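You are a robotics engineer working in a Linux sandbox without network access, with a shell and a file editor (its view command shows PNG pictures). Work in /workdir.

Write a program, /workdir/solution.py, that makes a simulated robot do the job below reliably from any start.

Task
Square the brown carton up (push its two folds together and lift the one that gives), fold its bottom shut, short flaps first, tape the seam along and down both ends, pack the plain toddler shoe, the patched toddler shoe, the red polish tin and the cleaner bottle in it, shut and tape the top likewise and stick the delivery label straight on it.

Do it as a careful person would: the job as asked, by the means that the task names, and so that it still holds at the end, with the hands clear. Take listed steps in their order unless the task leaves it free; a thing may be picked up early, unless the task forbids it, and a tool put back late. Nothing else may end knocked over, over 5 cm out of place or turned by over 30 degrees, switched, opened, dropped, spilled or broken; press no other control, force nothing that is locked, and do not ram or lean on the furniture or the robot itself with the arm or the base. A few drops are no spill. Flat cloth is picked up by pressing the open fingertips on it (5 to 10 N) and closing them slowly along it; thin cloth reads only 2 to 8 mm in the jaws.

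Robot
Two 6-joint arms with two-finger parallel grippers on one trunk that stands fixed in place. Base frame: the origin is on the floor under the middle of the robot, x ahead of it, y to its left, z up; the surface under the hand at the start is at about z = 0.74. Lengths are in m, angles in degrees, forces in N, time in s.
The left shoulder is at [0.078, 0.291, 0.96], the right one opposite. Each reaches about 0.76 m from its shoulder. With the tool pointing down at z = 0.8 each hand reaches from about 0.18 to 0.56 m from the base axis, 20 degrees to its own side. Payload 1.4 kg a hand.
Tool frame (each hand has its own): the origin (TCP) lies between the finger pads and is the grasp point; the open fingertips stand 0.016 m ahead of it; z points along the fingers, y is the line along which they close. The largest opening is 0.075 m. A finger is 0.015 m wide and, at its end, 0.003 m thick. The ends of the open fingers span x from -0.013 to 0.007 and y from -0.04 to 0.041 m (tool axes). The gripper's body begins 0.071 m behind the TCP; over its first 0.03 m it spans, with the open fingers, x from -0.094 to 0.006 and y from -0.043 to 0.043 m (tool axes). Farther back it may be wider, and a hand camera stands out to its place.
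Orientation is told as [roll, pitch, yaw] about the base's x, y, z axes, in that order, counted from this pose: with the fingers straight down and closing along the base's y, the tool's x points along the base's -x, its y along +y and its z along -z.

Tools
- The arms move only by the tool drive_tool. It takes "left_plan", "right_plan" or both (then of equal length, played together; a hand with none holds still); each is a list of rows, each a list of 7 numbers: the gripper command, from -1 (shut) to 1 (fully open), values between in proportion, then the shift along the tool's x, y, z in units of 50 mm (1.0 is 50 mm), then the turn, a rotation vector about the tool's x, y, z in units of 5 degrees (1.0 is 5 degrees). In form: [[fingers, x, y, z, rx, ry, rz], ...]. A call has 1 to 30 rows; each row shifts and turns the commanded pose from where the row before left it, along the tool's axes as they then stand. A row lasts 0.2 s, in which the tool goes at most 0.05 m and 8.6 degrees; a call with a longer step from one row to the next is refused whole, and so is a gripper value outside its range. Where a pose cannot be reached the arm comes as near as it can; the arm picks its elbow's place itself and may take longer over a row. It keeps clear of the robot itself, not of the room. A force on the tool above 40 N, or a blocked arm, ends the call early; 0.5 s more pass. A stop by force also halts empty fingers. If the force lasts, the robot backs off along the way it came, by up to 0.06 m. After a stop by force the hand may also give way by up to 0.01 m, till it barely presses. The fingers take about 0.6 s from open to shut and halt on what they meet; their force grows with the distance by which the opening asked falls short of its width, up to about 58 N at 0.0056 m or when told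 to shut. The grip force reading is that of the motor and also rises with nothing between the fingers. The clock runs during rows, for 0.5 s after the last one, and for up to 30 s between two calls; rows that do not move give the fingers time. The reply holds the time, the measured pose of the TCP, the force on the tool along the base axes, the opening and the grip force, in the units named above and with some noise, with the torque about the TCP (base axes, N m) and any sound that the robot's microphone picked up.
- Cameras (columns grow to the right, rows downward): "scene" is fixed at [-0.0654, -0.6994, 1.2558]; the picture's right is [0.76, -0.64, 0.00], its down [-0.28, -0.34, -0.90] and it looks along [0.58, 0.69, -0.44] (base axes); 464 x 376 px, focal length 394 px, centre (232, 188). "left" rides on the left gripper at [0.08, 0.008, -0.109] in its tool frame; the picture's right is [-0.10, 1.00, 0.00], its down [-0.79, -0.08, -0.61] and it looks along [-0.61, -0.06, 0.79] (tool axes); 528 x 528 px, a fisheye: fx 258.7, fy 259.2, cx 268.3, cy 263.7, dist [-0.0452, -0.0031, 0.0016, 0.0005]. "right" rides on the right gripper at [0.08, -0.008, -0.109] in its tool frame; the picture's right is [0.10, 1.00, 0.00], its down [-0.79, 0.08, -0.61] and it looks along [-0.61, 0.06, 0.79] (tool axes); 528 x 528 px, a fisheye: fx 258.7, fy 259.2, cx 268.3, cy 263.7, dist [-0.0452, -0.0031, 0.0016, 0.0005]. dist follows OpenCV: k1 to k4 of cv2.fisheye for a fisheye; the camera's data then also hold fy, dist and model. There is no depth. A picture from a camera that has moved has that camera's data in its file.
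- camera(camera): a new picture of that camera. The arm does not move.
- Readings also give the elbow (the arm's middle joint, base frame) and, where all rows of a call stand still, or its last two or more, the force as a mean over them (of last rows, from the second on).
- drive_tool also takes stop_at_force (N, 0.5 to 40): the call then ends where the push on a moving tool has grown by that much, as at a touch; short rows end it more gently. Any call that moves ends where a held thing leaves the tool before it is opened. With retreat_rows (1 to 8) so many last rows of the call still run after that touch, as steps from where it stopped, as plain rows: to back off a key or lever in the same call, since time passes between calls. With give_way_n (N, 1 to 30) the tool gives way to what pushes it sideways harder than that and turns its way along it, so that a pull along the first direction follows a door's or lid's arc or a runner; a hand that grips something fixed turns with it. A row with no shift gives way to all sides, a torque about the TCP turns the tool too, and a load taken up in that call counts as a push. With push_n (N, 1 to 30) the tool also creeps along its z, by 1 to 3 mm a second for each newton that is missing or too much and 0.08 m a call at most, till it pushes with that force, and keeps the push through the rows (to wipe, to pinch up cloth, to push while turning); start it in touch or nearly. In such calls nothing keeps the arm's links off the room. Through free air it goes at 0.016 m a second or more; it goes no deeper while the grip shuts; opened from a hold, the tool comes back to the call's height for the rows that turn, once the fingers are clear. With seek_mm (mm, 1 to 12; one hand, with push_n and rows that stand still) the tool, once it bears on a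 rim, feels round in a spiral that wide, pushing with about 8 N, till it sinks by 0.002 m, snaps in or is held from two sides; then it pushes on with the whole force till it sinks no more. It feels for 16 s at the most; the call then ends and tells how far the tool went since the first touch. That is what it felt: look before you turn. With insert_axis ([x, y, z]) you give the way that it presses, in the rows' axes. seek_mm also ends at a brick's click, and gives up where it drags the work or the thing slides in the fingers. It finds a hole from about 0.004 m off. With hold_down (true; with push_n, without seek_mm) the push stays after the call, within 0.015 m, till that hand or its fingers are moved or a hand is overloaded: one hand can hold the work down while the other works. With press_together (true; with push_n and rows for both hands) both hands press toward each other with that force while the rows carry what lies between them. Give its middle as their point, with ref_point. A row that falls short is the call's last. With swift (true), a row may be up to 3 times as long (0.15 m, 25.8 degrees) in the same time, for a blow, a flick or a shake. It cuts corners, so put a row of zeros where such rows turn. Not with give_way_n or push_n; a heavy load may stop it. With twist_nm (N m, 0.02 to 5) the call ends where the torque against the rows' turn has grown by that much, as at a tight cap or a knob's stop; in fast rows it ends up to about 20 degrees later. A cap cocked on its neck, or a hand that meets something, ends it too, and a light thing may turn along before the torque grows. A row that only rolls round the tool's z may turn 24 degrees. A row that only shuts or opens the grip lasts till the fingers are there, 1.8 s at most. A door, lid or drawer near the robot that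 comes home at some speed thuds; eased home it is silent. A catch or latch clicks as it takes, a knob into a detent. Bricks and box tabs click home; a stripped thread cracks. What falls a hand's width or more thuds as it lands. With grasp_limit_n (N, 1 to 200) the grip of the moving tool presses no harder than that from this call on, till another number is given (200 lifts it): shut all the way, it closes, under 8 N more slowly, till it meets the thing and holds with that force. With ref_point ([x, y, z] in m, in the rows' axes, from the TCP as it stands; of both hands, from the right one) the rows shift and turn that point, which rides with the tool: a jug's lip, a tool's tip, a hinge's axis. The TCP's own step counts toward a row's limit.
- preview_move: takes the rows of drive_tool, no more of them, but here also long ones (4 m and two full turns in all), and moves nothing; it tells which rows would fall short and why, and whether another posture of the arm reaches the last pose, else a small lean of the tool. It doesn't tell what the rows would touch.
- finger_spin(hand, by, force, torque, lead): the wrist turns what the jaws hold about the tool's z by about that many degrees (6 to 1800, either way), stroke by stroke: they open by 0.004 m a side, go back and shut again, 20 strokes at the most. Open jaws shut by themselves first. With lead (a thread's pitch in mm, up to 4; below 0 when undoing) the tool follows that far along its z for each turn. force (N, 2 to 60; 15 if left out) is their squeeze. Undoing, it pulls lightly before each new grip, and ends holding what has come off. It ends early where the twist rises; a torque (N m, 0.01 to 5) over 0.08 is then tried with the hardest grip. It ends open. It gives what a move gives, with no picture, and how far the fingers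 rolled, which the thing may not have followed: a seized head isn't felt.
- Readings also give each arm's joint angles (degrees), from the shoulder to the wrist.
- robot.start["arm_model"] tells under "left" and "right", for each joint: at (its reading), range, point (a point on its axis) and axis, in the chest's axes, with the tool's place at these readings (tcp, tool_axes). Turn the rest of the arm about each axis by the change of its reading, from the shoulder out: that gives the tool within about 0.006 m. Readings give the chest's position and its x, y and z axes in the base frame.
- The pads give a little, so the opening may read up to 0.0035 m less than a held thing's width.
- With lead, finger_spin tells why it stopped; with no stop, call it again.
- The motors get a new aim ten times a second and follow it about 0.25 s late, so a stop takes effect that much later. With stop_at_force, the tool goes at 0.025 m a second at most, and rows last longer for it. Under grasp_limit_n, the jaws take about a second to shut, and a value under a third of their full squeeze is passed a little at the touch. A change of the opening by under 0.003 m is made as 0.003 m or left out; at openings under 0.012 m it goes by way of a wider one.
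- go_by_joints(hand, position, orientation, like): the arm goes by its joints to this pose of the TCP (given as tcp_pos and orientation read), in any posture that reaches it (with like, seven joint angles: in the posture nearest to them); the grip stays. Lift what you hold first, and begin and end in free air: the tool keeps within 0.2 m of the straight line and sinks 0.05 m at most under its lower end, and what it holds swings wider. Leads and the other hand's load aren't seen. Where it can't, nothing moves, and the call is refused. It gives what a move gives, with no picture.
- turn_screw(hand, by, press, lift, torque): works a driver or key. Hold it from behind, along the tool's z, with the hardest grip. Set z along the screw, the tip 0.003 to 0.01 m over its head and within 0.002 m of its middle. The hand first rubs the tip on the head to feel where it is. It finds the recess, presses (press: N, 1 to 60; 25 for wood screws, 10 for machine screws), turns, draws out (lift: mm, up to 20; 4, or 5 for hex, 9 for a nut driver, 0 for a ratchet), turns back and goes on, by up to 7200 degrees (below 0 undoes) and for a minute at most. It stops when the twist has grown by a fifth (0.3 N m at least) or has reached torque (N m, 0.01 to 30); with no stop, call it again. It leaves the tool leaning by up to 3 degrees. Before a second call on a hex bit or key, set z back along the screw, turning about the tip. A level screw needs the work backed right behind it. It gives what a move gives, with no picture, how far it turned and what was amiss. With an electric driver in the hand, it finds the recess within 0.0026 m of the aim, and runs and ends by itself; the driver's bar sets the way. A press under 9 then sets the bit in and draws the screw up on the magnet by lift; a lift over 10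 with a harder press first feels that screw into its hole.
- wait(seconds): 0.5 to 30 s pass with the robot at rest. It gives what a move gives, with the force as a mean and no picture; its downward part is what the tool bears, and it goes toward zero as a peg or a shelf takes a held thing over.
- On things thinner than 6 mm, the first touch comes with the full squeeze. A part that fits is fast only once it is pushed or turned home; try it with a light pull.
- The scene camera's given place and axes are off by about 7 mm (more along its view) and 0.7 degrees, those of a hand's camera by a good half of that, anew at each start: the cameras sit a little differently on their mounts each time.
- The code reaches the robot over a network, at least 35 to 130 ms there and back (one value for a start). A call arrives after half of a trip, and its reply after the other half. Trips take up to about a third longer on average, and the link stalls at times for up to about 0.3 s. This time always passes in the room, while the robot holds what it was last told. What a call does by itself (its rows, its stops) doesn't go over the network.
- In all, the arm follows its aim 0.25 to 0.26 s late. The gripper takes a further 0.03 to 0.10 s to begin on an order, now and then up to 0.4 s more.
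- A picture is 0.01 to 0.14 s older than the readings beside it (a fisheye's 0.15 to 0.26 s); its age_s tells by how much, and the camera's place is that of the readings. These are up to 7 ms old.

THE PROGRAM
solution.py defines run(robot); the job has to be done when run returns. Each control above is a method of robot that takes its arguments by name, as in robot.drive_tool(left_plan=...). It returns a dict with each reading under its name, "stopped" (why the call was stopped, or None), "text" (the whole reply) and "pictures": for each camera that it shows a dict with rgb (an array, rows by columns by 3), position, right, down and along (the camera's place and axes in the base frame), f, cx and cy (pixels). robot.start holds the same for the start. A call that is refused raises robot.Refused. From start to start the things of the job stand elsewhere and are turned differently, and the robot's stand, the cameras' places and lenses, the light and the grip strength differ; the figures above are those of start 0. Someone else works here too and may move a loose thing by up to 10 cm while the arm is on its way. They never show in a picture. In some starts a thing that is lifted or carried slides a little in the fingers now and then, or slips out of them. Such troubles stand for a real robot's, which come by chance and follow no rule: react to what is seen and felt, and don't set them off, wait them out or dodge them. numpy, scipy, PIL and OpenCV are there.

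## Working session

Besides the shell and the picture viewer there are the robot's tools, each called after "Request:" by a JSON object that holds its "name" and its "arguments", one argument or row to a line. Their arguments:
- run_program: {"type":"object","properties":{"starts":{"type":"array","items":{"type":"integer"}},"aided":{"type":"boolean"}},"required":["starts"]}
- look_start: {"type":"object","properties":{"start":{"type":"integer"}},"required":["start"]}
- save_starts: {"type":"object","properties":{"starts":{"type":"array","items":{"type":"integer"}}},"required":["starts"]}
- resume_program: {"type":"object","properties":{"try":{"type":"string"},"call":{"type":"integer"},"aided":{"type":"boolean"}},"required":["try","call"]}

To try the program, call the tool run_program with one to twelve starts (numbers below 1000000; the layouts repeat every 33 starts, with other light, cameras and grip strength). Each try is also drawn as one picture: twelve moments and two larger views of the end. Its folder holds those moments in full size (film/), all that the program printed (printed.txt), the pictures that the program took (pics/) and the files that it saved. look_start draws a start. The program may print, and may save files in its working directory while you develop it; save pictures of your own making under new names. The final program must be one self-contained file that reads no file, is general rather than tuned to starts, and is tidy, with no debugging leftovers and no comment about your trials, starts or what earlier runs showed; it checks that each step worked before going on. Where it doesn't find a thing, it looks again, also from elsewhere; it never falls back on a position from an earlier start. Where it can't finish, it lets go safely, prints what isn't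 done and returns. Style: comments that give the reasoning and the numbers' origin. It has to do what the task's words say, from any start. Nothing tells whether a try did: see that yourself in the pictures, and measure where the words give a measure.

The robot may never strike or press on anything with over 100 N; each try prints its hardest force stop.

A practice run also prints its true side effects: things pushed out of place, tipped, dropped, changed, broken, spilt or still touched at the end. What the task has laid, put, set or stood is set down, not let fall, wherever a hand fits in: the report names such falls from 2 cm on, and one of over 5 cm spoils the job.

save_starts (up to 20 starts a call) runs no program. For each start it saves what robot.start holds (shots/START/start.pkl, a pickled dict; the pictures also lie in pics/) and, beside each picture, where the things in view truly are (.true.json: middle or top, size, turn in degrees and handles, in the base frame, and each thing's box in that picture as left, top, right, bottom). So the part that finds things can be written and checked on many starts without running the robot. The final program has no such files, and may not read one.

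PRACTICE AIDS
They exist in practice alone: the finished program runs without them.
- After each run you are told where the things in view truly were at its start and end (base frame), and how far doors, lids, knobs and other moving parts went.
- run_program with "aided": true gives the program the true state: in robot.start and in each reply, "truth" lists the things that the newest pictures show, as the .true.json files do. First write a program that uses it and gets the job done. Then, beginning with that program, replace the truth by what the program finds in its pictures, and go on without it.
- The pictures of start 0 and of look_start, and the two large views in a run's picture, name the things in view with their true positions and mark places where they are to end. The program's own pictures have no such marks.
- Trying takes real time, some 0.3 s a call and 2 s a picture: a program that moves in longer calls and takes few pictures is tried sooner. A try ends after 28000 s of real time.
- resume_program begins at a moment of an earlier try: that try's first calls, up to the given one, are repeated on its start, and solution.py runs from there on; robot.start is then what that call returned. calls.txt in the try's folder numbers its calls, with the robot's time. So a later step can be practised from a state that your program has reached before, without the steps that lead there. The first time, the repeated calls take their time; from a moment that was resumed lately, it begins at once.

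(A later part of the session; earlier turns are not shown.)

```bash
cd /workdir && cat fin/d_rig.py fin/e_calib.py
```

```text
def give_under(hand, q, point, force):
    """Degrees by which each joint yields to a force on a point (tool frame) of the hand."""
    if not force.any():
        return np.zeros(6)
    here = tool_pose(hand, q).at(point)
    levers = [(tool_pose(hand, q + 0.01 * step).at(point) - here) / math.radians(0.01) for step in np.eye(6)]
    return np.degrees(np.array(levers) @ force / JOINT_STIFFNESS)


def find_way(start, end, free):
    """Joint postures from start to end with free straight legs between them: two random trees, then short cuts."""
    if free(start, end):
        return [start, end]
    chance = np.random.default_rng(0)
    trees = [[[start]], [[end]]]  # each branch is the way from its root
    for turn in range(600):
        mine, theirs = trees[turn % 2], trees[1 - turn % 2]
        shares = chance.dirichlet((1, 1, 1))
        aim = shares @ [start, end, RAISED] + chance.normal(size=6) * (5 + turn / 15)
        aim = np.clip(aim, JOINT_LO + vec(6, 6, 30, 6, 6, 6), JOINT_HI - 6)
        branch = min(mine, key=lambda way: np.abs((way[-1] - aim) * SWEEP).sum())
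        aim = branch[-1] + (aim - branch[-1]) * chance.uniform(0.2, 1)
        if not free(branch[-1], aim):
            continue
        mine.append(branch + [aim])
        for facing in sorted(theirs, key=lambda way: np.abs((way[-1] - aim) * SWEEP).sum())[:2]:
            if free(aim, facing[-1]):
                way = (mine[-1] + facing[::-1])[::-1 if turn % 2 else 1]
                short = [0]
                while short[-1] < len(way) - 1:
                    short.append(next(i for i in range(len(way) - 1, short[-1], -1)
                                      if i == short[-1] + 1 or free(way[short[-1]], way[i])))
                return [way[i] for i in short]
    return None


OTHER = {"left": "right", "right": "left"}
SWEEP = np.radians(vec(0.55, 0.55, 0.45, 0.28, 0.2, 0.12))  # m that the hand goes, at most, for a degree of each joint
RAISED = vec(0, 0, 60, 60, 90, 0)  # a posture with the hand high over the table
JOINT_STIFFNESS = vec(300, 1000, 1000, 13, 16, 11)  # N m / rad: torque readings over the joints' lag
PARKED = vec(-10, -10, 75, 70, 90, 0)  # out of the other hand's way and of its pictures
# A fingertip's middle and its corners: at the foot of the ramp, and at the end of the straight edge.
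FINGERTIP, RAMP_END, EDGE_END = vec(-0.004, 0, 0.016), vec(-0.008, 0, 0.016), vec(0.001, 0, 0.016)

# What a hand holds, in the tool frame: its shape, its weight in N and middle, and the point that it pushes with.
Load = collections.namedtuple("Load", "balls weight middle point", defaults=(np.zeros((0, 4)), 0.0, FINGERTIP, FINGERTIP))
NO_LOAD = Load()


class Rig:
    """Moves the hands through true poses: the arms' errors and their give are taken out on the way."""

    def __init__(self, robot):
        self.robot, self.reply = robot, robot.start
        self.aim = {h: self.read_pose(h) for h in HANDS}  # what the controller was last told, as it reads it
        self.arms = {h: Arm(h, self.aim[h].inverse() @ Picture(robot.start["pictures"][h]).pose) for h in HANDS}
        self.goal = {h: self.pose(h) for h in HANDS}
        self.adrift = {h: False for h in HANDS}
        self.trim = {h: np.zeros(6) for h in HANDS}
        self.grip = {h: 1.0 for h in HANDS}
        self.load = {h: NO_LOAD for h in HANDS}
        self.blocks = {"table": (Pose((0.5, 0, TABLE_Z - 0.1)), vec(2, 2, 0.1)),  # what travel keeps clear of
                       "stand": (Pose((-0.06, 0, 0.78)), vec(0.2, 0.45, 0.1))}

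    def read_pose(self, hand):
        return Pose(self.reply[hand + "_tcp_pos"], from_rpy(self.reply[hand + "_orientation"]))

    def joints(self, hand):
        """The joint readings; the pose reading has more digits, so it is used where it can be."""
        q = joints_for(hand, self.read_pose(hand))
        return np.delete(self.reply[hand + "_joint angles"], 2) if q is None else q

    def pose(self, hand):
        """Where the hand truly is."""
        return self.arms[hand].pose(self.joints(hand))

    def opening(self, hand):
        return self.reply[hand + "_opening"]

    def wait(self, seconds):
        self.reply = self.robot.wait(seconds=seconds)

    def picture(self, hand):
        self.wait(0.5)  # a picture is up to 0.26 s old, and the hand has to be at rest by then
        picture = Picture(self.robot.camera(camera=hand)["pictures"][hand])
        picture.pose = self.pose(hand) @ self.arms[hand].mount
        return picture

    def _command(self, hand, goal):
        q, load = self.arms[hand].readings(goal), self.load[hand]
        if q is not None:
            q = q + self.trim[hand] + give_under(hand, q, load.middle, load.weight * UP) + give_under(hand, q, load.point, goal.push)
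        if q is None or max(np.max(JOINT_LO - q), np.max(q - JOINT_HI)) > 8:
            raise Trouble(f"the {hand} hand cannot reach {np.round(goal.p, 3)}")
        # A few degrees beyond a wrist stop: keep the TCP's place and give up that much of the turn.
        place, low, high = tool_pose(hand, q).p, JOINT_LO + 0.3, JOINT_HI - 0.3
        for _ in range(6):
            if np.all((low <= q) & (q <= high)):
                break
            near = joints_for(hand, Pose(place, tool_pose(hand, np.clip(q, low, high)).r))
            q = q if near is None else near
        return tool_pose(hand, np.clip(q, low, high))

    def move(self, speed=0.15, spin=35.0, rest=0, **named):
        """Drives one hand or both through lists of poses, in step; other names go to drive_tool."""
        paths = {h: named.pop(h) for h in HANDS if h in named}
        paths = {h: [self.goal[h]] + ([p] if isinstance(p, Pose) else list(p)) for h, p in paths.items()}
        legs = max(len(p) for p in paths.values()) - 1
        for path in paths.values():
            path += [path[-1]] * (legs + 1 - len(path))
        seconds = [max(max(np.linalg.norm(p[i + 1].p - p[i].p) / speed,
                           np.linalg.norm(turn_between(p[i].r, p[i + 1].r)) / spin,
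                           np.linalg.norm(p[i + 1].push - p[i].push) / 10.0) for p in paths.values()) + 1e-6
                   for i in range(legs)]
        clock = np.concatenate([[0], np.cumsum(seconds)])
        places = np.interp(np.linspace(0, clock[-1], int(clock[-1] / 0.2) + 2)[1:], clock, np.arange(legs + 1))
        legs_at = np.minimum(places.astype(int), legs - 1)
        aims = {h: [self._command(h, path[i].toward(path[i + 1], s - i)) for i, s in zip(legs_at, places)]
                for h, path in paths.items()}
        for h, path in paths.items():
            aims[h] += [aims[h][-1]] * rest
            self.goal[h] = path[-1]
        return self._play(aims, named)

    def _play(self, aims, options):
        """Sends the aims as rows. Returns whether a touch that was asked for ended them; any other stop is trouble."""
        rows = {h: [] for h in aims}
        for i in range(len(next(iter(aims.values())))):
            # A row may go 50 mm and 8.6 degrees; longer ones are split, for both hands alike.
            pairs = {h: (steps[i - 1] if i else self.aim[h], steps[i]) for h, steps in aims.items()}
            parts = 1 + int(max(max(np.linalg.norm(b.p - a.p) / 0.049, np.linalg.norm(turn_between(a.r, b.r)) / 8.4)
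                                for a, b in pairs.values()))
            for h, (a, b) in pairs.items():
                rows[h] += [a.toward(b, (k + 1) / parts) for k in range(parts)]
        for first in range(0, len(next(iter(rows.values()))), 30):
            plans = {}
            for h, steps in rows.items():
                plans[h + "_plan"] = []
                for step in steps[first:first + 30]:
                    was = self.aim[h]
                    plans[h + "_plan"].append([self.grip[h], *(was.local(step.p) / 0.05).tolist(),
                                               *(turn_between(was.r, step.r) / 5).tolist()])
                    self.aim[h] = step
            self.reply = self.robot.drive_tool(**plans, **options)
            why = self.reply["stopped"] or ("a row fell short" if "short" in self.reply["text"] else None)
            if why:
                # The controller has taken about the places that both hands got to as their new aims.
                self.aim = {h: self.read_pose(h) for h in HANDS}
                self.goal = {h: self.pose(h) for h in HANDS}
                self.adrift = {h: True for h in HANDS}
                if "stop_at_force" not in options:
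                    raise Trouble(f"a move was stopped: {why}")
                return True
        return False

    def balls(self, hand, pose=None, opening=None):
        opening = (self.grip[hand] + 1) * 0.0375 if opening is None else opening
        return balls_at(hand, joints_for(hand, pose or self.goal[hand]), opening, self.load[hand].balls)

    def room(self, balls, *but):
        """The least gap between the balls and the known things, but for those whose names begin so."""
        return min(gap_to_block(balls, *block) for name, block in self.blocks.items() if not name.startswith(but))

    def ease(self, hand, poses, opening, *but):
        """1 where the empty hand has 12 degrees to its joint stops and 15 mm of room in all these poses; 0 for none."""
        ease = min(1, margin(hand, *poses) / 12)
        for pose in poses:
            if ease > 0:
                balls = hand_balls(hand, pose, opening)
                ease = min(ease, self.room(balls, "table", *but) / 0.015, gap_to_block(balls, *self.blocks["table"]) / 0.002)
        return ease

    def travel(self, hand, goal, room=0.03, speed=0.21):
        """Free travel by the joints, round the known things and the other arm."""
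        self.anchor(hand)
        other, opening = self.balls(OTHER[hand]), (self.grip[hand] + 1) * 0.0375

        def gaps(q):
            balls = balls_at(hand, q, opening, self.load[hand].balls)
            return balls[0, :3], vec(gap_between(balls, other), *(gap_to_block(balls, *b) for b in self.blocks.values()))

        def clear(q):
            # Near either end less room will do, but it has to grow with the distance from there.
            tip, have = gaps(q)
            need = [gap - 0.003 + 0.3 * np.linalg.norm(tip - place) for place, gap in at_ends]
            return np.all(have >= np.minimum(room, np.min(need, axis=0)))

        def free(a, b):
            shares = np.linspace(0, 1, 2 + int(np.abs((b - a) * SWEEP).sum() / 0.02))[1:]
            return all(clear(a + (b - a) * k) for k in shares[np.argsort(abs(shares - 0.5))])

        self.trim[hand] = np.zeros(6)
        ends = [joints_for(hand, pose) for pose in (self.goal[hand], goal)]
        if ends[0] is None or ends[1] is None:
            raise Trouble(f"the {hand} hand cannot reach {np.round(goal.p, 3)}")
        at_ends = [gaps(q) for q in ends]
        way = find_way(*ends, free)
        if way is None:
            raise Trouble(f"the {hand} hand finds no free way to {np.round(goal.p, 3)}")
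        poses = [tool_pose(hand, a + (b - a) * k) for a, b in zip(way, way[1:])
                 for k in np.linspace(0, 1, 2 + int(np.abs(b - a).max() / 5))[1:]]
        self.move(speed=speed, spin=speed * 180, **{hand: poses})

    def approach(self, left, right):
        """Brings both hands in, one after the other."""
        self.park("left")
        self.travel("right", right)
        self.travel("left", left)

    def park(self, *hands):
        for h in hands:
            if np.linalg.norm(self.goal[h].p - tool_pose(h, PARKED).p) > 0.01:
                self.travel(h, tool_pose(h, PARKED))

    def anchor(self, hand):
        """In free air, after a stop: make the controller's aim known again, for rows only tell steps from it."""
        if self.adrift[hand]:
            read = self.read_pose(hand)
            self.reply = self.robot.go_by_joints(hand=hand, position=read.p.tolist(), orientation=to_rpy(read.r).tolist())
            self.aim[hand], self.goal[hand], self.adrift[hand] = read, self.pose(hand), False

    def settle(self, *hands):
        """In free air: lead the joints by what friction and sag have left them short of the goal."""
        for h in hands:
            miss = self.arms[h].readings(self.goal[h]) - self.joints(h)
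            self.trim[h] = np.clip(self.trim[h] + 0.8 * miss, -4, 4)
        self.move(**{h: self.goal[h] for h in hands})

    def fingers(self, rows=3, force=200, **openings):
        """Sets the openings (in m; 0 shuts) of one hand or both, and the most that they squeeze with."""
        for h, opening in openings.items():
            self.grip[h] = float(np.clip(opening / 0.0375 - 1, -1, 1))
        self._play({h: [self.aim[h]] * rows for h in openings}, {"grasp_limit_n": force})


MAP_X, MAP_Y = (0.08, 0.92), (-0.95, 0.6)  # the part of the table's plane that is looked at


def table_grid(step):
    """Places on the table's plane: rows run along x, columns along y."""
    x, y = np.meshgrid(np.arange(*MAP_X, step), np.arange(*MAP_Y, step), indexing="ij")
    return np.stack([x, y, np.full_like(x, TABLE_Z)], axis=-1)


def tints(picture):
    """log(red / green) and log(blue / green) of each pixel: they hardly change with light and shade."""
    rgb = np.log(cv2.GaussianBlur(picture.rgb.astype(np.float32), (0, 0), 0.7) + 2)
    return rgb[..., 0::2] - rgb[..., 1:2]


def is_teal(picture):
    """The table's paint, loosely: about 0.7 of red and 0.93 of blue to its green, whatever the colour cast."""
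    tint = tints(picture)
    return (tint[..., 0] < -0.2) & (tint[..., 1] > -0.25) & (picture.rgb[..., 1] > 25)


def table_marks(picture):
    """The scuffs in the table's paint, seen as from straight above: their places and SIFT descriptors."""
    grid = table_grid(0.001)
    paint = picture.sample(is_teal(picture).astype(np.uint8), grid)
    paint = cv2.erode(cv2.morphologyEx(paint, cv2.MORPH_CLOSE, np.ones((25, 25))), np.ones((15, 15)))
    paint &= np.linalg.norm(grid - picture.pose.p, axis=-1) < 0.6  # farther off, a scuff is a blur
    scuffs = np.clip((picture.sample(tints(picture)[..., 0], grid) + 0.8) * 200, 0, 255).astype(np.uint8)
    sift = cv2.SIFT_create(contrastThreshold=0.012, edgeThreshold=20)
    spots = list({k.pt: cv2.KeyPoint(*k.pt, k.size, 0, k.response, k.octave)
                  for k in sift.detect(scuffs, paint) if k.size < 16}.values())
    if len(spots) < 8:
        return None
    spots, looks = sift.compute(scuffs, spots)
    return grid[0, 0] + 0.001 * np.array([(k.pt[1], k.pt[0], 0) for k in spots]), looks


def shared_marks(pictures):
    """Marks that two pictures share: both pictures' numbers, and the ray to the mark in each camera's axes."""
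    marks = [table_marks(picture) for picture in pictures]
    pairs, rays = [], []
    for i, j in itertools.combinations([i for i, m in enumerate(marks) if m], 2):
        unlike = spatial.distance.cdist(marks[i][1], marks[j][1])
        unlike[spatial.distance.cdist(marks[i][0], marks[j][0]) > 0.1] = 1e4  # 6 degrees at 0.4 m, twice over
        best, second = np.sort(unlike, axis=1)[:, :2].T
        sure = (best < 0.8 * second) & (best < 250)
        a, b = marks[i][0][sure], marks[j][0][unlike.argmin(axis=1)[sure]]
        agree = cv2.findHomography(a[:, :2], b[:, :2], cv2.RANSAC, 0.002)[1] if len(a) >= 8 else None
        if agree is not None and agree.sum() >= 8:
            for k in np.random.default_rng(0).permutation(np.flatnonzero(agree))[:25]:
                pairs.append((i, j))
                rays.append((pictures[i].pose.local(a[k]), pictures[j].pose.local(b[k])))
    return np.array(pairs), np.array(rays)


def calibrate(shots, mounts):
    """Finds how both arms and their cameras truly lie, from pictures of the table, and returns them as Arms.

    A shot is (hand, joint readings, picture). The rays to a mark have to meet on the table. Each unknown is
    counted in its likely size; each picture may be off by 0.8 mm and 0.15 degrees of play in the gears.
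    The pictures get their true poses.
    """
    pairs, rays = shared_marks([picture for _, _, picture in shots])
    seen = np.bincount(pairs.ravel().astype(int), minlength=len(shots))
    if min(sum(n > 0 for n, shot in zip(seen, shots) if shot[0] == h) for h in HANDS) < 5:
        raise Trouble("too few marks on the table to calibrate by")
    sizes = np.vstack([Arm.LIKELY, Arm.LIKELY, np.tile(np.repeat((0.0008, 0.15), 3), (len(shots), 1))]).ravel()

    def model(x):
        x = (x * sizes).reshape(-1, 6)
        arms = {h: Arm(h, mounts[h], x[3 * i:3 * i + 3]) for i, h in enumerate(HANDS)}
        return arms, [nudged(arms[h].pose(q) @ arms[h].mount, play) for (h, q, _), play in zip(shots, x[6:])]

    def misses(x):
        poses = model(x)[1]
        eyes, axes = np.array([p.p for p in poses])[pairs], np.array([p.r for p in poses])[pairs]
        ways = np.einsum("...ij,...j", axes, rays)
        sights = ways * (TABLE_Z - eyes[..., 2:]) / ways[..., 2:]
        apart = (eyes + sights)[:, 0, :2] - (eyes + sights)[:, 1, :2]
        # A mark is good to 2 mrad, more on a slanting ray.
        return (apart / (0.002 * np.mean(np.sum(sights ** 2, axis=-1) / -sights[..., 2], axis=1))[:, None]).ravel()

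    x = np.zeros(len(sizes))
    for turn, tolerance in enumerate((100, 20, 6, 3, 2, 2, 2, 2)):
        miss = misses(x)
        if turn in (0, 1, 4):
            slopes = np.column_stack([(misses(x + 0.01 * step) - miss) / 0.01 for step in np.eye(len(x))])
        weighed = slopes.T / (1 + (miss / tolerance) ** 2)
        x = x - np.linalg.solve(weighed @ slopes + np.eye(len(x)), weighed @ miss + x)
    arms, poses = model(x)
    log("calibrate", len(pairs), seen, "miss", np.median(abs(miss)).round(2), "play", np.sqrt(np.mean(x[36:] ** 2)).round(2), "errors", np.sqrt(np.mean(x[:36] ** 2)).round(2))
    for (_, _, picture), pose in zip(shots, poses):
        picture.pose = pose
    return arms
```

```bash
cd /workdir && cat fin/f_see.py
```

```text
def table_tint(pictures):
    return np.median(np.vstack([tints(picture)[is_teal(picture)] for picture in pictures]), axis=0)


def sort_colours(picture, table, arms):
    """Gives the picture its map of colours, told from the table's own tint; the robot's arms count as none.

    From the table's tint, greys lie at (0.33, 0), card at (0.52, -0.28), red at (1.2, -0.05) and the
    bottle's cap at (-0.3, -0.55); the limits lie between these.
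    """
    u, v = np.moveaxis(tints(picture) - table, -1, 0)
    light = cv2.GaussianBlur(picture.rgb[..., 1].astype(np.float32), (0, 0), 0.7)
    hidden = np.zeros(u.shape, np.uint8)
    away = np.linalg.norm(arms[:, :3] - picture.pose.p, axis=1)
    ahead = (picture.pose.local(arms[:, :3])[:, 2] > 0.2 * away) & (away > 2 * arms[:, 3])
    for at, size in zip(picture.pixels(arms[ahead, :3]), (arms[ahead, 3] + 0.005) / away[ahead] * picture.f[0]):
        cv2.circle(hidden, tuple(at.astype(int).tolist()), int(1.1 * size), 1, -1)
    lit = picture.rgb.max(axis=-1) > 20
    teal = lit & (u < 0.17) & (abs(v + 0.02) < 0.13)
    red = lit & (u > 0.65) & (v > 0.06 - 0.3 * u)
    brown = lit & (u > 0.36) & (v < -0.17) & ~red
    green = lit & (u < 0.12) & (v < -0.22)
    bare = np.median(light[teal]) if teal.any() else 100
    grey = (abs(u - 0.33) < 0.14) & (abs(v) < 0.17)
    white = grey & (light > 1.35 * bare) & (hidden == 0)
    dark = (light < 1.1 * bare) & (light > 8) & (hidden == 0)
    # Scuffed paint lies on the line from the table's tint toward (0.33, -0.1).
    paint = ndimage.binary_opening(lit & (u < 0.25) & (abs(v + 0.3 * np.maximum(u, 0)) < 0.06) & (hidden == 0), np.ones((3, 3)))
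    picture.colours = {"teal": teal, "paint": paint, "red": red, "brown": brown, "green": green, "white": white, "dark": dark,
                       "shown": (hidden == 0) & (light > 8)}


class View:
    """One place of a picture as a pinhole camera would see it, so that straight edges are straight."""

    HALF = 110  # pixels

    def __init__(self, picture, centre, radius, table):
        ray = centre - picture.pose.p
        self.picture, self.pose = picture, Pose(picture.pose.p, tool_axes(ray, picture.pose.r[:, 0]))
        self.f = self.HALF / math.tan(math.asin(min(radius / np.linalg.norm(ray), 0.88)))
        across = (np.arange(2 * self.HALF + 1) - self.HALF) / self.f
        x, y = np.meshgrid(across, across)
        rays = np.stack([x, y, np.ones_like(x)], axis=-1) @ self.pose.r.T
        self.at = picture.pixels(self.pose.p + rays).astype(np.float32)
        # Wall, soles and tape are brown too, so brown only tells of the carton where the table is behind it.
        self.over_table = table(self.pose.p + rays * (TABLE_Z - self.pose.p[2]) / np.minimum(rays[..., 2:], -1e-3))
        self.maps = {}

    def worth(self, weights):
        """What each pixel tells for a part whose colours count by these weights."""
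        if weights not in self.maps:
            self.maps[weights] = sum(weight * (self.over_table if name == "brown" else 1) * cv2.remap(
                self.picture.colours[name].astype(np.float32), self.at[..., 0], self.at[..., 1], cv2.INTER_LINEAR)
                for name, weight in weights).astype(np.float32)
        return self.maps[weights]

    def outline(self, solids):
        mask = np.zeros(self.at.shape[:2], np.uint8)
        for corners in solids:
            q = self.pose.local(corners)
            at = np.clip(q[:, :2] / np.maximum(q[:, 2:], 0.01) * self.f + self.HALF, -3000, 3000)
            cv2.fillConvexPoly(mask, cv2.convexHull(np.round(16 * at).astype(np.int32)), 1, shift=4)
        return mask

    def score(self, parts):
        total = 0.0
        for solids, weights in parts:
            mask = self.outline(solids)
            total += cv2.mean(self.worth(weights), mask)[0] * cv2.countNonZero(mask)
        return total


def climb(score, start, steps, halvings):
    """Compass search: it copes with a score that counts whole pixels."""
    x, best, steps = np.array(start, float), score(start), np.array(steps, float)
    for _ in range(halvings):
        for _ in range(12):
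            before = x
            for move in np.diag(steps)[steps > 0]:
                for sign in (1, -1):
                    value = score(x + sign * move)
                    if value > best:
                        x, best = x + sign * move, value
                        break
            if before is x:
                break
            value = score(2 * x - before)
            if value > best:
                x, best = 2 * x - before, value
        steps /= 2
    return x, best


def cuboid(xs, ys, zs):
    return np.array(list(itertools.product(xs, ys, zs)), float)


def drum(x, y, radius, zs):
    return np.array([(x + radius * cs(a)[0], y + radius * cs(a)[1], z) for a in range(0, 360, 20) for z in zs])


def mirrored(points):
    return np.array([(x, side * y, z) for x, y, z in points for side in (1, -1)])


def level(x, y, turn):
    return Pose((x, y, TABLE_Z), rot_z(turn))


def counts(**weights):
    return tuple(weights.items())


# A thing, in its own frame (on the table, under its middle); all sizes were measured in the pictures.
# looks: parts, each a list of convex solids and the weights that the colours count by inside their outline.
# spot: the colour, height and size by which it is first spotted; turns: those to try; sure: the least agreement.
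# bulk: boxes round it, each its middle and half its size.
Thing = collections.namedtuple("Thing", "looks spot turns sure bulk")
SHOE = Thing([([mirrored([(-0.072, 0.008, 0.003), (-0.058, 0.021, 0.003), (0.025, 0.0275, 0.003), (0.055, 0.024, 0.003),
                          (0.072, 0.009, 0.005), (0.06, 0.014, 0.018), (0.025, 0.018, 0.026), (-0.005, 0.006, 0.04),
                          (-0.055, 0.017, 0.039), (-0.068, 0.006, 0.042)])], counts(red=1, teal=-1)),
              # The opening, which is not red, tells the heel from the toe.
              ([mirrored([(-0.06, 0.005, 0.039), (-0.048, 0.012, 0.037), (-0.025, 0.012, 0.035)])], counts(red=-2))],
             ("red", 0.025, 0.06), range(0, 360, 45), 0.36, [((0, 0, 0.021), (0.072, 0.028, 0.021))])
TIN = Thing([([drum(0, 0, 0.029, (0, 0.024))], counts(red=2, teal=-1)), ([drum(0, 0, 0.04, (0, 0.024))], counts(red=-1))],
            ("red", 0.02, 0.05), (0,), 0.5, [((0, 0, 0.012), (0.029, 0.029, 0.012))])
BOTTLE = Thing([([drum(0, 0, 0.019, (0, 0.058))], counts(white=0.3, green=0.3, teal=-0.6)),
                ([drum(0, 0, 0.012, (0.072, 0.089))], counts(green=2, teal=-1))],
               ("green", 0.082, 0.025), (0,), 0.3, [((0, 0, 0.0445), (0.019, 0.019, 0.0445))])
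# The label lies on its feeder, 75 mm high, with its free end (-x) toward the robot.
LABEL = Thing([([cuboid((-0.057, 0.057), (-0.038, 0.038), (0.075,))], counts(white=1.6, dark=-0.7)),
               ([cuboid((-0.07, 0.072), (-0.053, 0.053), (0.075,))], counts(white=-0.6))],
              ("white", 0.075, 0.09), (-40, 0, 40), 0.4, [((0.027, 0, 0.037), (0.06, 0.06, 0.037))])
# The tape gun lies on its side; its frame is under the handle, with x toward the nose.
GUN = Thing([([cuboid((-0.0595, 0.07), (-0.011, 0.011), (0.012, 0.046)), drum(0.125, 0.026, 0.038, (0.056,))], counts(red=1, teal=-1)),
             ([drum(0.125, 0.026, 0.055, (0.006, 0.054)), drum(0.235, -0.035, 0.0125, (0.004, 0.054))], counts(teal=-1))],
            ("red", 0.05, 0.06), range(-60, 121, 30), 0.55,
            [((0.005, 0, 0.029), (0.065, 0.012, 0.018)), ((0.125, 0.026, 0.029), (0.05, 0.055, 0.029)), ((0.21, -0.025, 0.029), (0.038, 0.023, 0.029))])
# The flat carton, with x along its walls to the robot's right. Its bottom flaps face the robot.
FLAT = Thing([([cuboid((-0.206, 0.206), (-0.1405, 0.1405), (0, 0.008))], counts(brown=1, teal=-1))],
             ("brown", 0.005, 0.25), (-120, -90, -60), 0.6, [((0, 0, 0.007), (0.207, 0.141, 0.007))])
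THINGS = {"gun": GUN, "carton": FLAT, "label": LABEL, "plain shoe": SHOE, "patched shoe": SHOE, "tin": TIN, "bottle": BOTTLE}
GOODS = ("plain shoe", "patched shoe", "tin", "bottle")


def placed_looks(looks, pose):
    return [([pose.at(solid) for solid in solids], weights) for solids, weights in looks]


def bulk_blocks(thing, pose):
    return [(pose @ Pose(middle), np.array(half)) for middle, half in thing.bulk]


def bulk_balls(thing, pose):
    return np.vstack([block_balls(*block) for block in bulk_blocks(thing, pose)])


# The squared carton: creases 240 by 170 mm apart, walls 111 mm high, long flaps 85 and short ones 79 mm, board 4 mm.
# Its frame lies amid the walls, with x along the long walls (to the robot's left) and y toward the robot.
LONG, SHORT, WALL, FLAP = 0.12, 0.085, 0.0555, 0.085
OUTSIDE = vec(0.124, 0.089)
OPEN, HALF_SHUT, SHUT = "open", "short flaps in", "shut"


class Carton:
    """The squared carton: where it is, whether it lies on a long wall, and how its two ends are."""

    def __init__(self, place, lying, lower, upper, shear=0.0):
        self.place, self.lying, self.lower, self.upper, self.shear = np.array(place, float), lying, lower, upper, shear
        self.below, self.above = (WALL + (0.0025 if end == SHUT else FLAP + 0.001) for end in (lower, upper))

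    def frame(self):
        """On the table under the walls' middle."""
        return level(*self.place)

    def walls(self):
        """The walls' frame. When it lies, its upper end faces the robot."""
        if self.lying:
            return self.frame() @ Pose((0, 0, 0.004 + SHORT * cs(self.shear)[0]), rot(vec(1, 0, 0), -90))
        return self.frame() @ Pose((0, 0, self.below))

    def height(self):
        return self.below + self.above

    def block(self):
        half = vec(OUTSIDE[0] + abs(SHORT * cs(self.shear)[1]), OUTSIDE[1], self.height() / 2)
        return self.walls() @ Pose((0, 0, (self.above - self.below) / 2)), half

    def looks(self):
        def plate(xs, ys, zs):
            corners = cuboid(xs, ys, zs)
            return corners + np.outer(corners[:, 1], (-cs(self.shear)[1], cs(self.shear)[0] - 1, 0))
        x, y = OUTSIDE
        ends = [-self.below + 0.006 * (self.lower == OPEN), self.above - 0.006 if self.upper == OPEN else WALL]
        solids = [plate((-x, x), (side * y, side * (y - 0.005)), (-self.below, self.above)) for side in (1, -1)]
        solids += [plate((side * x, side * (x - 0.005)), (-y, y), ends) for side in (1, -1)]
        solids += [plate((-x, x), (-y, y), (z,)) for z, end in ((-self.below, self.lower), (self.above, self.upper)) if end == SHUT]
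        if self.upper == HALF_SHUT:
            solids += [plate((side * x, side * 0.043), (-y, y), (WALL,)) for side in (1, -1)]
        return placed_looks([(solids, counts(brown=1, teal=-1))], self.walls())

    def at(self, x):
        """The same carton at other numbers: its place, and its shear if there is a fourth."""
        return Carton(x[:3], self.lying, self.lower, self.upper, *x[3:])


def fit(pictures, model, guess, steps, table, leeway=0.03, most=3, halvings=6):
    """Moves a model till it covers its colours best, in the pictures that show the place best.

    Returns its numbers and how well they agree: 1 where all of its outline has the right colour.
    """
    corners = np.vstack([solid for solids, _ in model(guess) for solid in solids])
    centre = (corners.min(axis=0) + corners.max(axis=0)) / 2
    radius = np.linalg.norm(corners - centre, axis=1).max() + leeway

    def shows(picture):
        at = picture.pixels(np.vstack([corners, centre]))
        inside = np.linalg.norm(at - picture.c, axis=1) < 250
        column, row = np.clip(at.astype(int), 0, np.array(picture.rgb.shape[:2]) - 1).T
        ray = centre - picture.pose.p
        return np.mean(inside & picture.colours["shown"][row, column]) ** 2 * -ray[2] / (ray @ ray)

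    views = [View(picture, centre, radius, table) for picture in sorted(pictures, key=shows)[-most:] if shows(picture) > 0.1]
    if not views:
        return np.array(guess, float), 0.0
    areas = []  # what the arms hide does not count against the model, up to half of it
    for view in views:
        mask = view.outline(model(guess)[0][0])
        areas.append(max(cv2.countNonZero(mask), 1) * max(0.5, cv2.mean(view.worth(counts(shown=1)), mask)[0]))

    def score(x):
        parts = model(x)
        return np.mean([view.score(parts) / area for view, area in zip(views, areas)])

    return climb(score, guess, steps, halvings)


def spots(pictures, colour, height, size):
    """Places where most pictures show a patch of a colour at this height, the likeliest first."""
    grid = table_grid(0.005) + height * UP
    votes, seen = 0.0, 0.5
    for picture in pictures:
        near = np.linalg.norm(grid - picture.pose.p, axis=-1) < 0.65
        shown = near * picture.sample(picture.colours["shown"].astype(np.float32), grid)
        votes, seen = votes + shown * picture.sample(picture.colours[colour].astype(np.float32), grid), seen + shown
    share = ndimage.gaussian_filter(votes / seen, size / 0.015) - ndimage.gaussian_filter(votes / seen, size / 0.006)
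    peaks = (share == ndimage.maximum_filter(share, int(size / 0.005) | 1)) & (share > 0.05)
    return grid[peaks][np.argsort(-share[peaks])]
```

```bash
cd /workdir && cat fin/g_scene.py; cat fin/k_job.py; cat dev/spy.py; cat go.py
```

```text
# Views for the first look round: the place looked at (x, y), from how far, how steeply down, swung by how much off
# the line from the shoulder, and rolled by how much. They cover the table, and differ enough in every joint to
# tell the arms' errors apart.
SURVEY = {"left": [(0.35, 0.25, 0.34, 85, 25, -40), (0.5, 0.15, 0.28, 85, 50, -40), (0.6, 0.05, 0.34, 40, 50, 0),
                   (0.45, -0.1, 0.4, 40, 50, -40), (0.4, 0.1, 0.4, 40, -25, -40), (0.35, 0.1, 0.28, 85, -50, 0),
                   (0.55, -0.1, 0.34, 60, -50, 40), (0.55, 0.25, 0.34, 50, -50, 40)],
          "right": [(0.6, -0.05, 0.34, 40, 50, 0), (0.4, -0.55, 0.34, 40, 50, 0), (0.6, -0.55, 0.4, 40, 25, -40),
                    (0.5, -0.5, 0.28, 85, 50, -40), (0.35, -0.5, 0.4, 60, 25, 40), (0.45, -0.15, 0.28, 72, -25, 0),
                    (0.6, -0.35, 0.4, 40, -50, 40), (0.45, -0.4, 0.4, 40, -25, -40)]}
CELL = 0.005  # of the table's map


def view_pose(hand, target, distance, down, swing, roll=0.0):
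    """The hand's pose whose camera has the target 14 degrees above its picture's middle, clear of the fingers."""
    out = rot_z(swing) @ unit((target - arm_base(hand)) * vec(1, 1, 0))
    ray = out * cs(down)[0] - UP * cs(down)[1]
    c, s = cs(down - 14 + 37.6)  # the camera looks 37.6 degrees off the fingers' line
    r = rot(ray, roll) @ tool_axes(out * c - UP * s, -out * s - UP * c)
    return Pose(target - distance * ray - r @ vec(0.08, 0.008 * SIDE[hand], -0.109), r)


class Scene:
    """What the hands' cameras have found out about the table and the things on it."""

    def __init__(self, rig):
        self.rig, self.places, self.tint = rig, {}, {}
        self.carton = None  # once it is squared
        self.free = np.ones(table_grid(CELL).shape[:2], bool)  # table without clutter
        self.edge, self.back = 0.0, MAP_X[1]  # the table's near edge, and the foot of the instruction card
        self.held = {h: None for h in HANDS}  # a thing's name and the grip on it
        self.home = self.rest = None  # where the gun was found, and where it lies meanwhile
        self.hold = None  # where the carton was when the left hand took hold of its flaps

    def spot(self, x, y, turn, from_edge):
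        return level(max(x, self.edge + from_edge), y, turn)

    def on_table(self, points):
        cells = np.round((points[..., :2] - (MAP_X[0], MAP_Y[0])) / CELL).astype(int)
        inside = np.clip(cells, 0, np.array(self.free.shape) - 1)
        return self.free[inside[..., 0], inside[..., 1]] & np.all(cells == inside, axis=-1)

    def survey(self):
        rig, shots, arms = self.rig, [], []
        rig.blocks["unseen things"] = (Pose((0.5, 0, TABLE_Z)), vec(1, 1, 0.095))
        rig.blocks["unseen back"] = (Pose((0.9, 0, TABLE_Z)), vec(0.22, 1, 0.4))

        def shoot(hand):
            picture = rig.picture(hand)
            shots.append((hand, rig.joints(hand), picture))
            arms.append(np.vstack([rig.balls(h) for h in HANDS]))

        for h in HANDS:
            shoot(h)
        rig.park(*HANDS)
        for h in HANDS:
            for x, y, *how in SURVEY[h]:
                rig.travel(h, view_pose(h, vec(x, y, TABLE_Z), *how))
                shoot(h)
            rig.park(h)
        rig.arms = calibrate(shots, {h: rig.arms[h].mount for h in HANDS})
        self.tint = {h: table_tint([picture for hand, _, picture in shots if hand == h]) for h in HANDS}
        pictures = [picture for _, _, picture in shots]
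        for (h, _, picture), balls in zip(shots, arms):
            sort_colours(picture, self.tint[h], balls)
        self.map_table(pictures)
        del rig.blocks["unseen things"], rig.blocks["unseen back"]

    def map_table(self, pictures):
        """The table is where any picture shows its paint; what else stands on it is clutter to keep clear of."""
        grid, blocks = table_grid(CELL), self.rig.blocks
        x, y = grid[..., 0], grid[..., 1]
        bare = np.any([picture.sample(picture.colours["paint"].astype(np.uint8), grid)
                       * (np.linalg.norm(grid - picture.pose.p, axis=-1) < 0.75) for picture in pictures], axis=0)
        bare = ndimage.binary_opening(ndimage.binary_closing(bare, np.ones((4, 4))), np.ones((3, 3)))
        columns = np.flatnonzero(bare.sum(axis=0) > 15)
        self.edge = np.median(x[bare[:, columns].argmax(axis=0), 0])
        self.free = (x >= self.edge) & (x <= x[bare.sum(axis=1) > 30].max()) & (y >= y[0, columns[0]]) & (y <= y[0, columns[-1]])
        clutter = self.free & ~bare

        def find(*names):
            for name in names:
                for block, half in bulk_blocks(THINGS[name], self.locate(name, "left" if names[0] == "label" else "right", pictures)):
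                    # A thing also hides the table beside it, the more the higher it is.
                    clutter[np.all(abs(block.local(grid)[..., :2]) < half[:2] + 0.012 + 2 * half[2], axis=-1)] = False

        # The instruction card is the one wide thing behind the carton. It leans back by 30 degrees.
        find("gun", "carton")
        wide = ndimage.binary_opening(clutter & (abs(y + 0.17) < 0.3) & (x > self.edge + 0.3), np.ones((4, 30)))
        if wide.any():
            self.back = x[wide].min()
            low, high = np.percentile(y[wide & (x < self.back + 0.08)], (0, 100))
            foot = Pose((self.back, (low + high) / 2, TABLE_Z), rot(vec(0, 1, 0), 29))
            blocks["instructions"] = (foot @ Pose((0.1, 0, 0.1)), vec(0.1, (high - low) / 2, 0.23))
            self.free &= (x < self.back) | (y < low) | (y > high)
            log("   card", self.back.round(3), round(low, 2), round(high, 2))
        find("label", *GOODS)
        # The patch is a tan cap on the toe.
        shoes, toe = [self.places[name] for name in GOODS[:2]], cuboid((0.054, 0.06, 0.066), (-0.006, 0, 0.006), (0.018,))
        shoes.sort(key=lambda at: sum(p.sample(np.float32(p.colours["brown"]), level(*at).at(toe)[None]).sum() for p in pictures))
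        for name, place in zip(GOODS, shoes):
            self.put(name, place)
        pieces, count = ndimage.label(ndimage.binary_opening(clutter & self.free, np.ones((7, 7))))
        for n in range(1, count + 1):
            middle, size, turn = cv2.minAreaRect(grid[pieces == n][:, :2].astype(np.float32))
            blocks[f"clutter {n}"] = (level(*middle, turn), vec(size[0] / 2 + 0.005, size[1] / 2 + 0.005, 0.11))
            log("   clutter", np.round(middle, 2), np.round(size, 2))
        self.free &= ~ndimage.binary_dilation(pieces > 0, iterations=2)
        log("   edge", self.edge.round(3))

    def look(self, hand):
        picture = self.rig.picture(hand)
        sort_colours(picture, self.tint[hand], np.vstack([self.rig.balls(h) for h in HANDS]))
        return picture

    def views(self, hand, target, distance, down):
        """Pictures of a place, one after the other, each from a new side."""
        rig, used = self.rig, []
        options = itertools.product((1, 1.2, 1.45, 1.7), (0, -12, 12, -24), (0, 25, -25, 50, -50))
        for farther, steeper, swing in sorted(options, key=lambda o: 60 * o[0] + abs(o[1]) + 0.4 * abs(o[2])):
            pose = view_pose(hand, target, distance * farther, down + steeper, swing)
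            if margin(hand, pose) < 5 or any(np.linalg.norm(pose.p - p) < 0.1 for p in used):
                continue
            balls = rig.balls(hand, pose)
            if min(rig.room(balls), gap_between(balls, rig.balls(OTHER[hand]))) > 0.03:
                used.append(pose.p)
                rig.travel(hand, pose)
                yield self.look(hand)

    def put(self, name, place):
        self.places[name] = vec(place[0], place[1], wrap(place[2]))
        for i, block in enumerate(bulk_blocks(THINGS[name], level(*place))):
            self.rig.blocks[f"{name} {i}"] = block

    def remove(self, name):
        """The thing has left the table, or is about to."""
        self.rig.blocks = {key: block for key, block in self.rig.blocks.items() if not key.startswith(name)}

    def search(self, name, pictures):
        """Looks for a thing in the pictures: first where it was, then all over. Notes its place if it is found."""
        thing = THINGS[name]
        colour, height, size = thing.spot
        steps = vec(size / 5, size / 5, 10 * (len(thing.turns) > 1))

        def fitted(guess, **how):
            return fit(pictures, lambda x: placed_looks(thing.looks, level(*x)), guess, steps, self.on_table, **how)

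        place, agrees = fitted(self.places[name]) if name in self.places else (None, 0)
        if agrees < thing.sure or np.linalg.norm((place - self.places[name])[:2]) > 0.015:
            others = [block for key, block in self.rig.blocks.items() if key.startswith(tuple(THINGS)) and not key.startswith(name)]
            # The goods and the label lie on the carton's left. Far right there is red clutter.
            seen = [at[:2] for at in spots(pictures, colour, height, size)
                    if self.on_table(at) and (name in ("gun", "carton") or at[1] > -0.3)
                    and all(np.any(abs(block.local(at)[:2]) > half[:2]) for block, half in others)]
            middle = np.array(thing.bulk[len(thing.bulk) // 2][0])
            tries = [fitted((*(at - (rot_z(turn) @ middle)[:2]), turn), leeway=0.05, halvings=3) for at in seen[:8] for turn in thing.turns]
            if tries:
                place, agrees = max(fitted(max(tries, key=lambda t: t[1])[0]), (place, agrees), key=lambda t: t[1])
        log("   search", name, compare(name, place), "q%.2f" % agrees)
        if agrees >= thing.sure:
            self.put(name, place)
        return agrees >= thing.sure

    def locate(self, name, hand, pictures=()):
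        """Finds a thing in the pictures, or else in new ones: of where it was, then of the whole table."""
        def more():
            if name in self.places:
                middle = level(*self.places[name]).at(THINGS[name].bulk[len(THINGS[name].bulk) // 2][0])
                yield from itertools.islice(self.views(hand, middle, 0.15 + 1.2 * THINGS[name].spot[2], 68), 2)
            for h in (hand, OTHER[hand]):
                self.rig.park(OTHER[h])
                for x, y in ((0.4, 0.0), (0.6, 0.05), (0.55, 0.3 * SIDE[h]), (0.35, 0.3 * SIDE[h]), (0.45, 0.55 * SIDE[h])):
                    yield from itertools.islice(self.views(h, vec(x, y - 0.1 * (h == "right"), TABLE_Z), 0.32, 60), 1)
            self.rig.park(OTHER[hand])

        if not (pictures and self.search(name, pictures)):
            pictures = []
            for picture in more():
                pictures.append(picture)
                if self.search(name, pictures):
                    break
            else:
                raise Trouble(f"the {name} is not to be seen")
        return level(*self.places[name])

    def set_carton(self, carton):
        self.remove("carton")
        self.carton, self.rig.blocks["carton"] = carton, carton.block()

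    def carton_pictures(self, *hands):
        """Two pictures of the carton, low enough to show where it meets the table."""
        pictures = []
        for h in hands:
            pictures += itertools.islice(self.views(h, self.carton.block()[0].p - 0.03 * UP, 0.36, 45), 2 // len(hands))
        return pictures

    def fit_carton(self, pictures, carton, shear_step=0.0):
        x = (*carton.place, carton.shear)
        for steps in ((0.02, 0.02, 6, 0), (0.006, 0.006, 2, shear_step)):
            x, agrees = fit(pictures, lambda x: carton.at(x).looks(), x, steps, self.on_table, leeway=0.04, most=4, halvings=4)
        log("   carton", compare("box", carton.at(x)), "q%.2f" % agrees)
        return carton.at(x), agrees

    def locate_carton(self, *hands, shear_step=0.0):
        carton, agrees = self.fit_carton(self.carton_pictures(*hands), self.carton, shear_step)
        self.set_carton(carton)
        return carton


def put_gun_back(scene):
    if np.linalg.norm(level(*scene.places["gun"]).p - scene.home.p) > 0.01 or abs(wrap(scene.places["gun"][2] - heading(scene.home.r[:, 0]))) > 5:
        scene.rig.park("left")
        carry(scene, "right", "gun", list(places_near(scene.home, 0.01, 0.01, (0, -8, 8))))


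# Each step: what it does, the function and its further arguments, and how many steps to go back if it fails.
STEPS = (("look round", (Scene.survey,), 0),
         ("put the tape gun aside", (put_gun_aside,), 0),
         ("put the goods aside", (put_goods_aside,), 0),
         ("slide the flat carton into reach", (slide_flat,), 0),
         ("square the carton up", (square_up,), 1),
         ("stand it bottom up", (stand_up, FIRST_STAND), 0),
         ("fold the short bottom flaps", (fold_short,), 0),
         ("bring it between the hands", (shift, SEALING), 0),
         ("fold the long bottom flaps", (fold_long,), 0),
         ("tape the bottom", (tape,), 1),
         ("tip the carton over", (tip_over,), 0),
         ("stand it upright", (stand_up, PACKING), 0),
         *((f"pack the {name}", (pack, name), 0) for name in GOODS),
         ("bring the carton between the hands", (shift, SEALING), 0),
         ("fold the short top flaps", (fold_short,), 0),
         ("set it straight again", (shift, SEALING), 0),
         ("fold the long top flaps", (fold_long,), 0),
         ("tape the top", (tape,), 1),
         ("stick the label on", (stick_label,), 0),
         ("put the tape gun back", (put_gun_back,), 0),
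         ("take the hands away", (lambda scene: scene.rig.park(*HANDS),), 0))


def let_go(scene):
    """After a setback: puts down what is held, draws the hands back and parks them."""
    rig = scene.rig
    for h in HANDS:
        rig.load[h] = rig.load[h] if scene.held[h] else NO_LOAD
    if not any(scene.held.values()):
        rig.fingers(**{h: max(rig.opening(h) + 0.012, 0.02) for h in HANDS})
    rig.move(speed=0.05, **{h: clear_of(rig.pose(h), 0.03) for h in HANDS})
    rig.park(*HANDS)


def run(robot):
    robot = spied(robot)  # dev
    scene, done, setbacks = Scene(Rig(robot)), 0, collections.Counter()
    done = resumed(scene)  # dev
    while done < len(STEPS):
        what, (step, *arguments), back = STEPS[done]
        if checkpoint(scene, done): return  # dev
        try:
            step(scene, *arguments)
            done += 1
        except (Trouble, robot.Refused) as trouble:
            print(f"Trying to {what}: {trouble}")
            if halted(scene, trouble): return  # dev
            setbacks[done] += 1
            let_go(scene)
            if setbacks[done] > 2:
                print("Not done:", "; ".join(what for what, _, _ in STEPS[done:]))
                return
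            done -= back


# ---- development only ----
import pickle, zlib, time, traceback
np.set_printoptions(precision=4, suppress=True, linewidth=200)
LOG = open("log.txt", "w"); STATES = {}; SPY = None
def log(*a): print(*a, file=LOG, flush=True)
def flat(x):
    n = type(x).__name__
    if n in ("Load", "Grip"): return {"__nt": n, "v": [flat(v) for v in x]}
    if n in ("Pose", "Arm", "Carton", "Rig", "Scene"): return {"__cls": n, "v": {k: flat(v) for k, v in x.__dict__.items() if k not in ("robot", "reply")}}
    if isinstance(x, dict): return {k: flat(v) for k, v in x.items()}
    if isinstance(x, (list, tuple)): return type(x)(flat(v) for v in x)
    return x
def unflat(x):
    if isinstance(x, dict) and "__nt" in x: return globals()[x["__nt"]](*[unflat(v) for v in x["v"]])
    if isinstance(x, dict) and "__cls" in x:
        o = object.__new__(globals()[x["__cls"]]); o.__dict__.update(unflat(x["v"])); return o
    if isinstance(x, dict): return {k: unflat(v) for k, v in x.items()}
    if isinstance(x, (list, tuple)): return type(x)(unflat(v) for v in x)
    return x
class Spy:
    def __init__(s, robot):
        s.robot, s.start, s.Refused, s.n, s.truth, s.now, s.rig, s.said = robot, robot.start, robot.Refused, 0, {}, {}, None, ""
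        s.note(robot.start)
    def note(s, r):
        if r.get("truth"): s.now = {t["name"].replace("brown carton ", ""): t for t in r["truth"]}; s.truth.update(s.now)
    def angles(s):
        return " ".join("%s=%.0f" % ("".join(w[:2] if i == 0 else w[0] for i, w in enumerate(n.split())), t["now"]) for n, t in sorted(s.now.items()) if "now" in t and abs(t["now"]) > 3 and n not in ("back wall", "right wall"))
    def __getattr__(s, name):
        def call(**k):
            r = getattr(s.robot, name)(**k); s.n += 1; s.note(r)
            if name == "camera":
                log("#%d cam %s" % (s.n, k["camera"]), s.angles() if s.angles() != s.said else ""); s.said = s.angles()
            elif name != "wait":
                t = "#%d" % s.n
                for h in HANDS:
                    if h + "_plan" in k and s.rig:
                        t += " %s%s F%s o%.0f e%s" % (h[0].upper(), np.round(1000 * np.array(r[h + "_tcp_pos"])).astype(int).tolist(), np.round(r[h + "_ft_force"]).astype(int).tolist(), r[h + "_opening"] * 1000,
                                                      np.round((r[h + "_tcp_pos"] - s.rig.aim[h].p) * 1000).astype(int).tolist())
                extra = [l for l in r["text"].split("\n") if not l.startswith(("clock", "left_", "right_", "chest", "left joints", "right joints", "truth"))]
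                log(t.replace(", ", ","), *["!" + e[:150] for e in extra if e])
            return r
        return call
def spied(robot):
    global SPY
    SPY = Spy(robot)
    if RESUME: SPY.start = dict(SPY.start, pictures={h: dict(rgb=0, right=[1,0,0], down=[0,1,0], along=[0,0,1], position=[0,0,0], f=1, fy=1, cx=1, cy=1, dist=[0]) for h in HANDS})
    return SPY
def resumed(scene):
    rig = scene.rig; done = 0
    if RESUME:
        SPY.n, done, blob = RESUME; old = unflat(pickle.loads(zlib.decompress(blob)))
        rig.__dict__.update(old.__dict__.pop("rig").__dict__); scene.__dict__.update(old.__dict__)
    SPY.rig = rig; SPY.first = done
    return done
def checkpoint(scene, done):
    log("== %d %s  call %d t%.0f cpu%.0f" % (done, STEPS[done][0], SPY.n, scene.rig.reply["clock"], time.process_time()))
    STATES[SPY.n] = (SPY.n, done, zlib.compress(pickle.dumps(flat(scene)))); pickle.dump(STATES, open("states.pkl", "wb"))
    if done == UNTIL and "dev_end" in globals(): dev_end(scene)
    return done == UNTIL
def halted(scene, trouble):
    log("TROUBLE", trouble, "|", " < ".join(f.name for f in traceback.extract_tb(trouble.__traceback__)[:0:-1] if f.name[0] != "<"))
    if HALT and not DRY:
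        for c in ("scene", "left", "right"): SPY.camera(camera=c)
    return HALT
TRUE = {"plain shoe": "plain toddler shoe", "patched shoe": "patched toddler shoe", "tin": "red polish tin", "bottle": "cleaner bottle", "label": "delivery label"}
def true_place(name):
    T = SPY.now
    if name in TRUE and TRUE[name] in T: t = T[TRUE[name]]; return vec(*t["centre"][:2], t["yaw"] + 90), t["centre"][2], t.get("tilt", 0)
    if name == "gun" and "red tape gun" in T: t = T["red tape gun"]; return vec(*t["handles"][0][:2], t["yaw"]), t["handles"][0][2], t.get("tilt", 0)
    if name == "carton" and "brown carton" in T:
        t = T["brown carton"]; e = vec(*cs(t["yaw"])); return vec(*(t["centre"][:2] + 0.085 * e), t["yaw"]), 0, 0
    if name == "box" and "brown carton" in T and "back wall" in T:
        return vec(*(np.add(T["brown carton"]["centre"], T["back wall"]["centre"]) / 2)[:2], T["brown carton"]["yaw"]), 0, 0
def compare(name, x):
    if x is None: return None
    x = x.place if name == "box" else x; t = true_place(name); out = "%.3f %.3f %.0f" % tuple(x)
    if t is None: return out
    d = x - t[0]; turn = 0 if name in ("tin", "bottle") else (d[2] + 90) % 180 - 90 if name == "box" else wrap(d[2])
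    return out + " off %.0f %.0f %.0f" % (*d[:2] * 1000, turn) + (" tilt %s" % t[2] if t[2] > 3 else "")
def peek(name, frame):
    if not SPY.truth or DRY: return ""
    SPY.camera(camera="right"); t = true_place(name)
    return name if t is None else "%s %s turn %.0f tilt %s" % (name, np.round(1000 * frame.local((*t[0][:2], t[1]))), wrap(t[0][2] - heading(frame.r[:, 0])), t[2])
DRY = False
# go.py [run call] [until=N] [halt=0] [dry=0] [end=file]: build the development program, and dry-run it when it resumes
import sys,glob,pickle,subprocess
opt=dict(a.split('=') for a in sys.argv[1:] if '=' in a); pos=[a for a in sys.argv[1:] if '=' not in a]; R=None
if pos:
    run=sorted(glob.glob('runs/'+pos[0]+'*'))[0]; S=pickle.load(open(run+'/states.pkl','rb'))
    R=[v for v in S.values() if v[1]==int(pos[1])][int(opt.get('nth',0))]; print(run,'call',R[0])
src=''.join(open(f).read() for f in sorted(glob.glob('fin/[a-z]_*.py')))+open('dev/spy.py').read()
if 'end' in opt: src+=open(opt['end']).read()
src+='UNTIL = %s\nHALT = %s\nRESUME = %r\n'%(opt.get('until',-1),opt.get('halt',1),R)
open('solution.py','w').write(src); compile(src,'solution.py','exec')
if R and opt.get('dry','1')=='1': subprocess.run('python3 dry.py',shell=True)
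```

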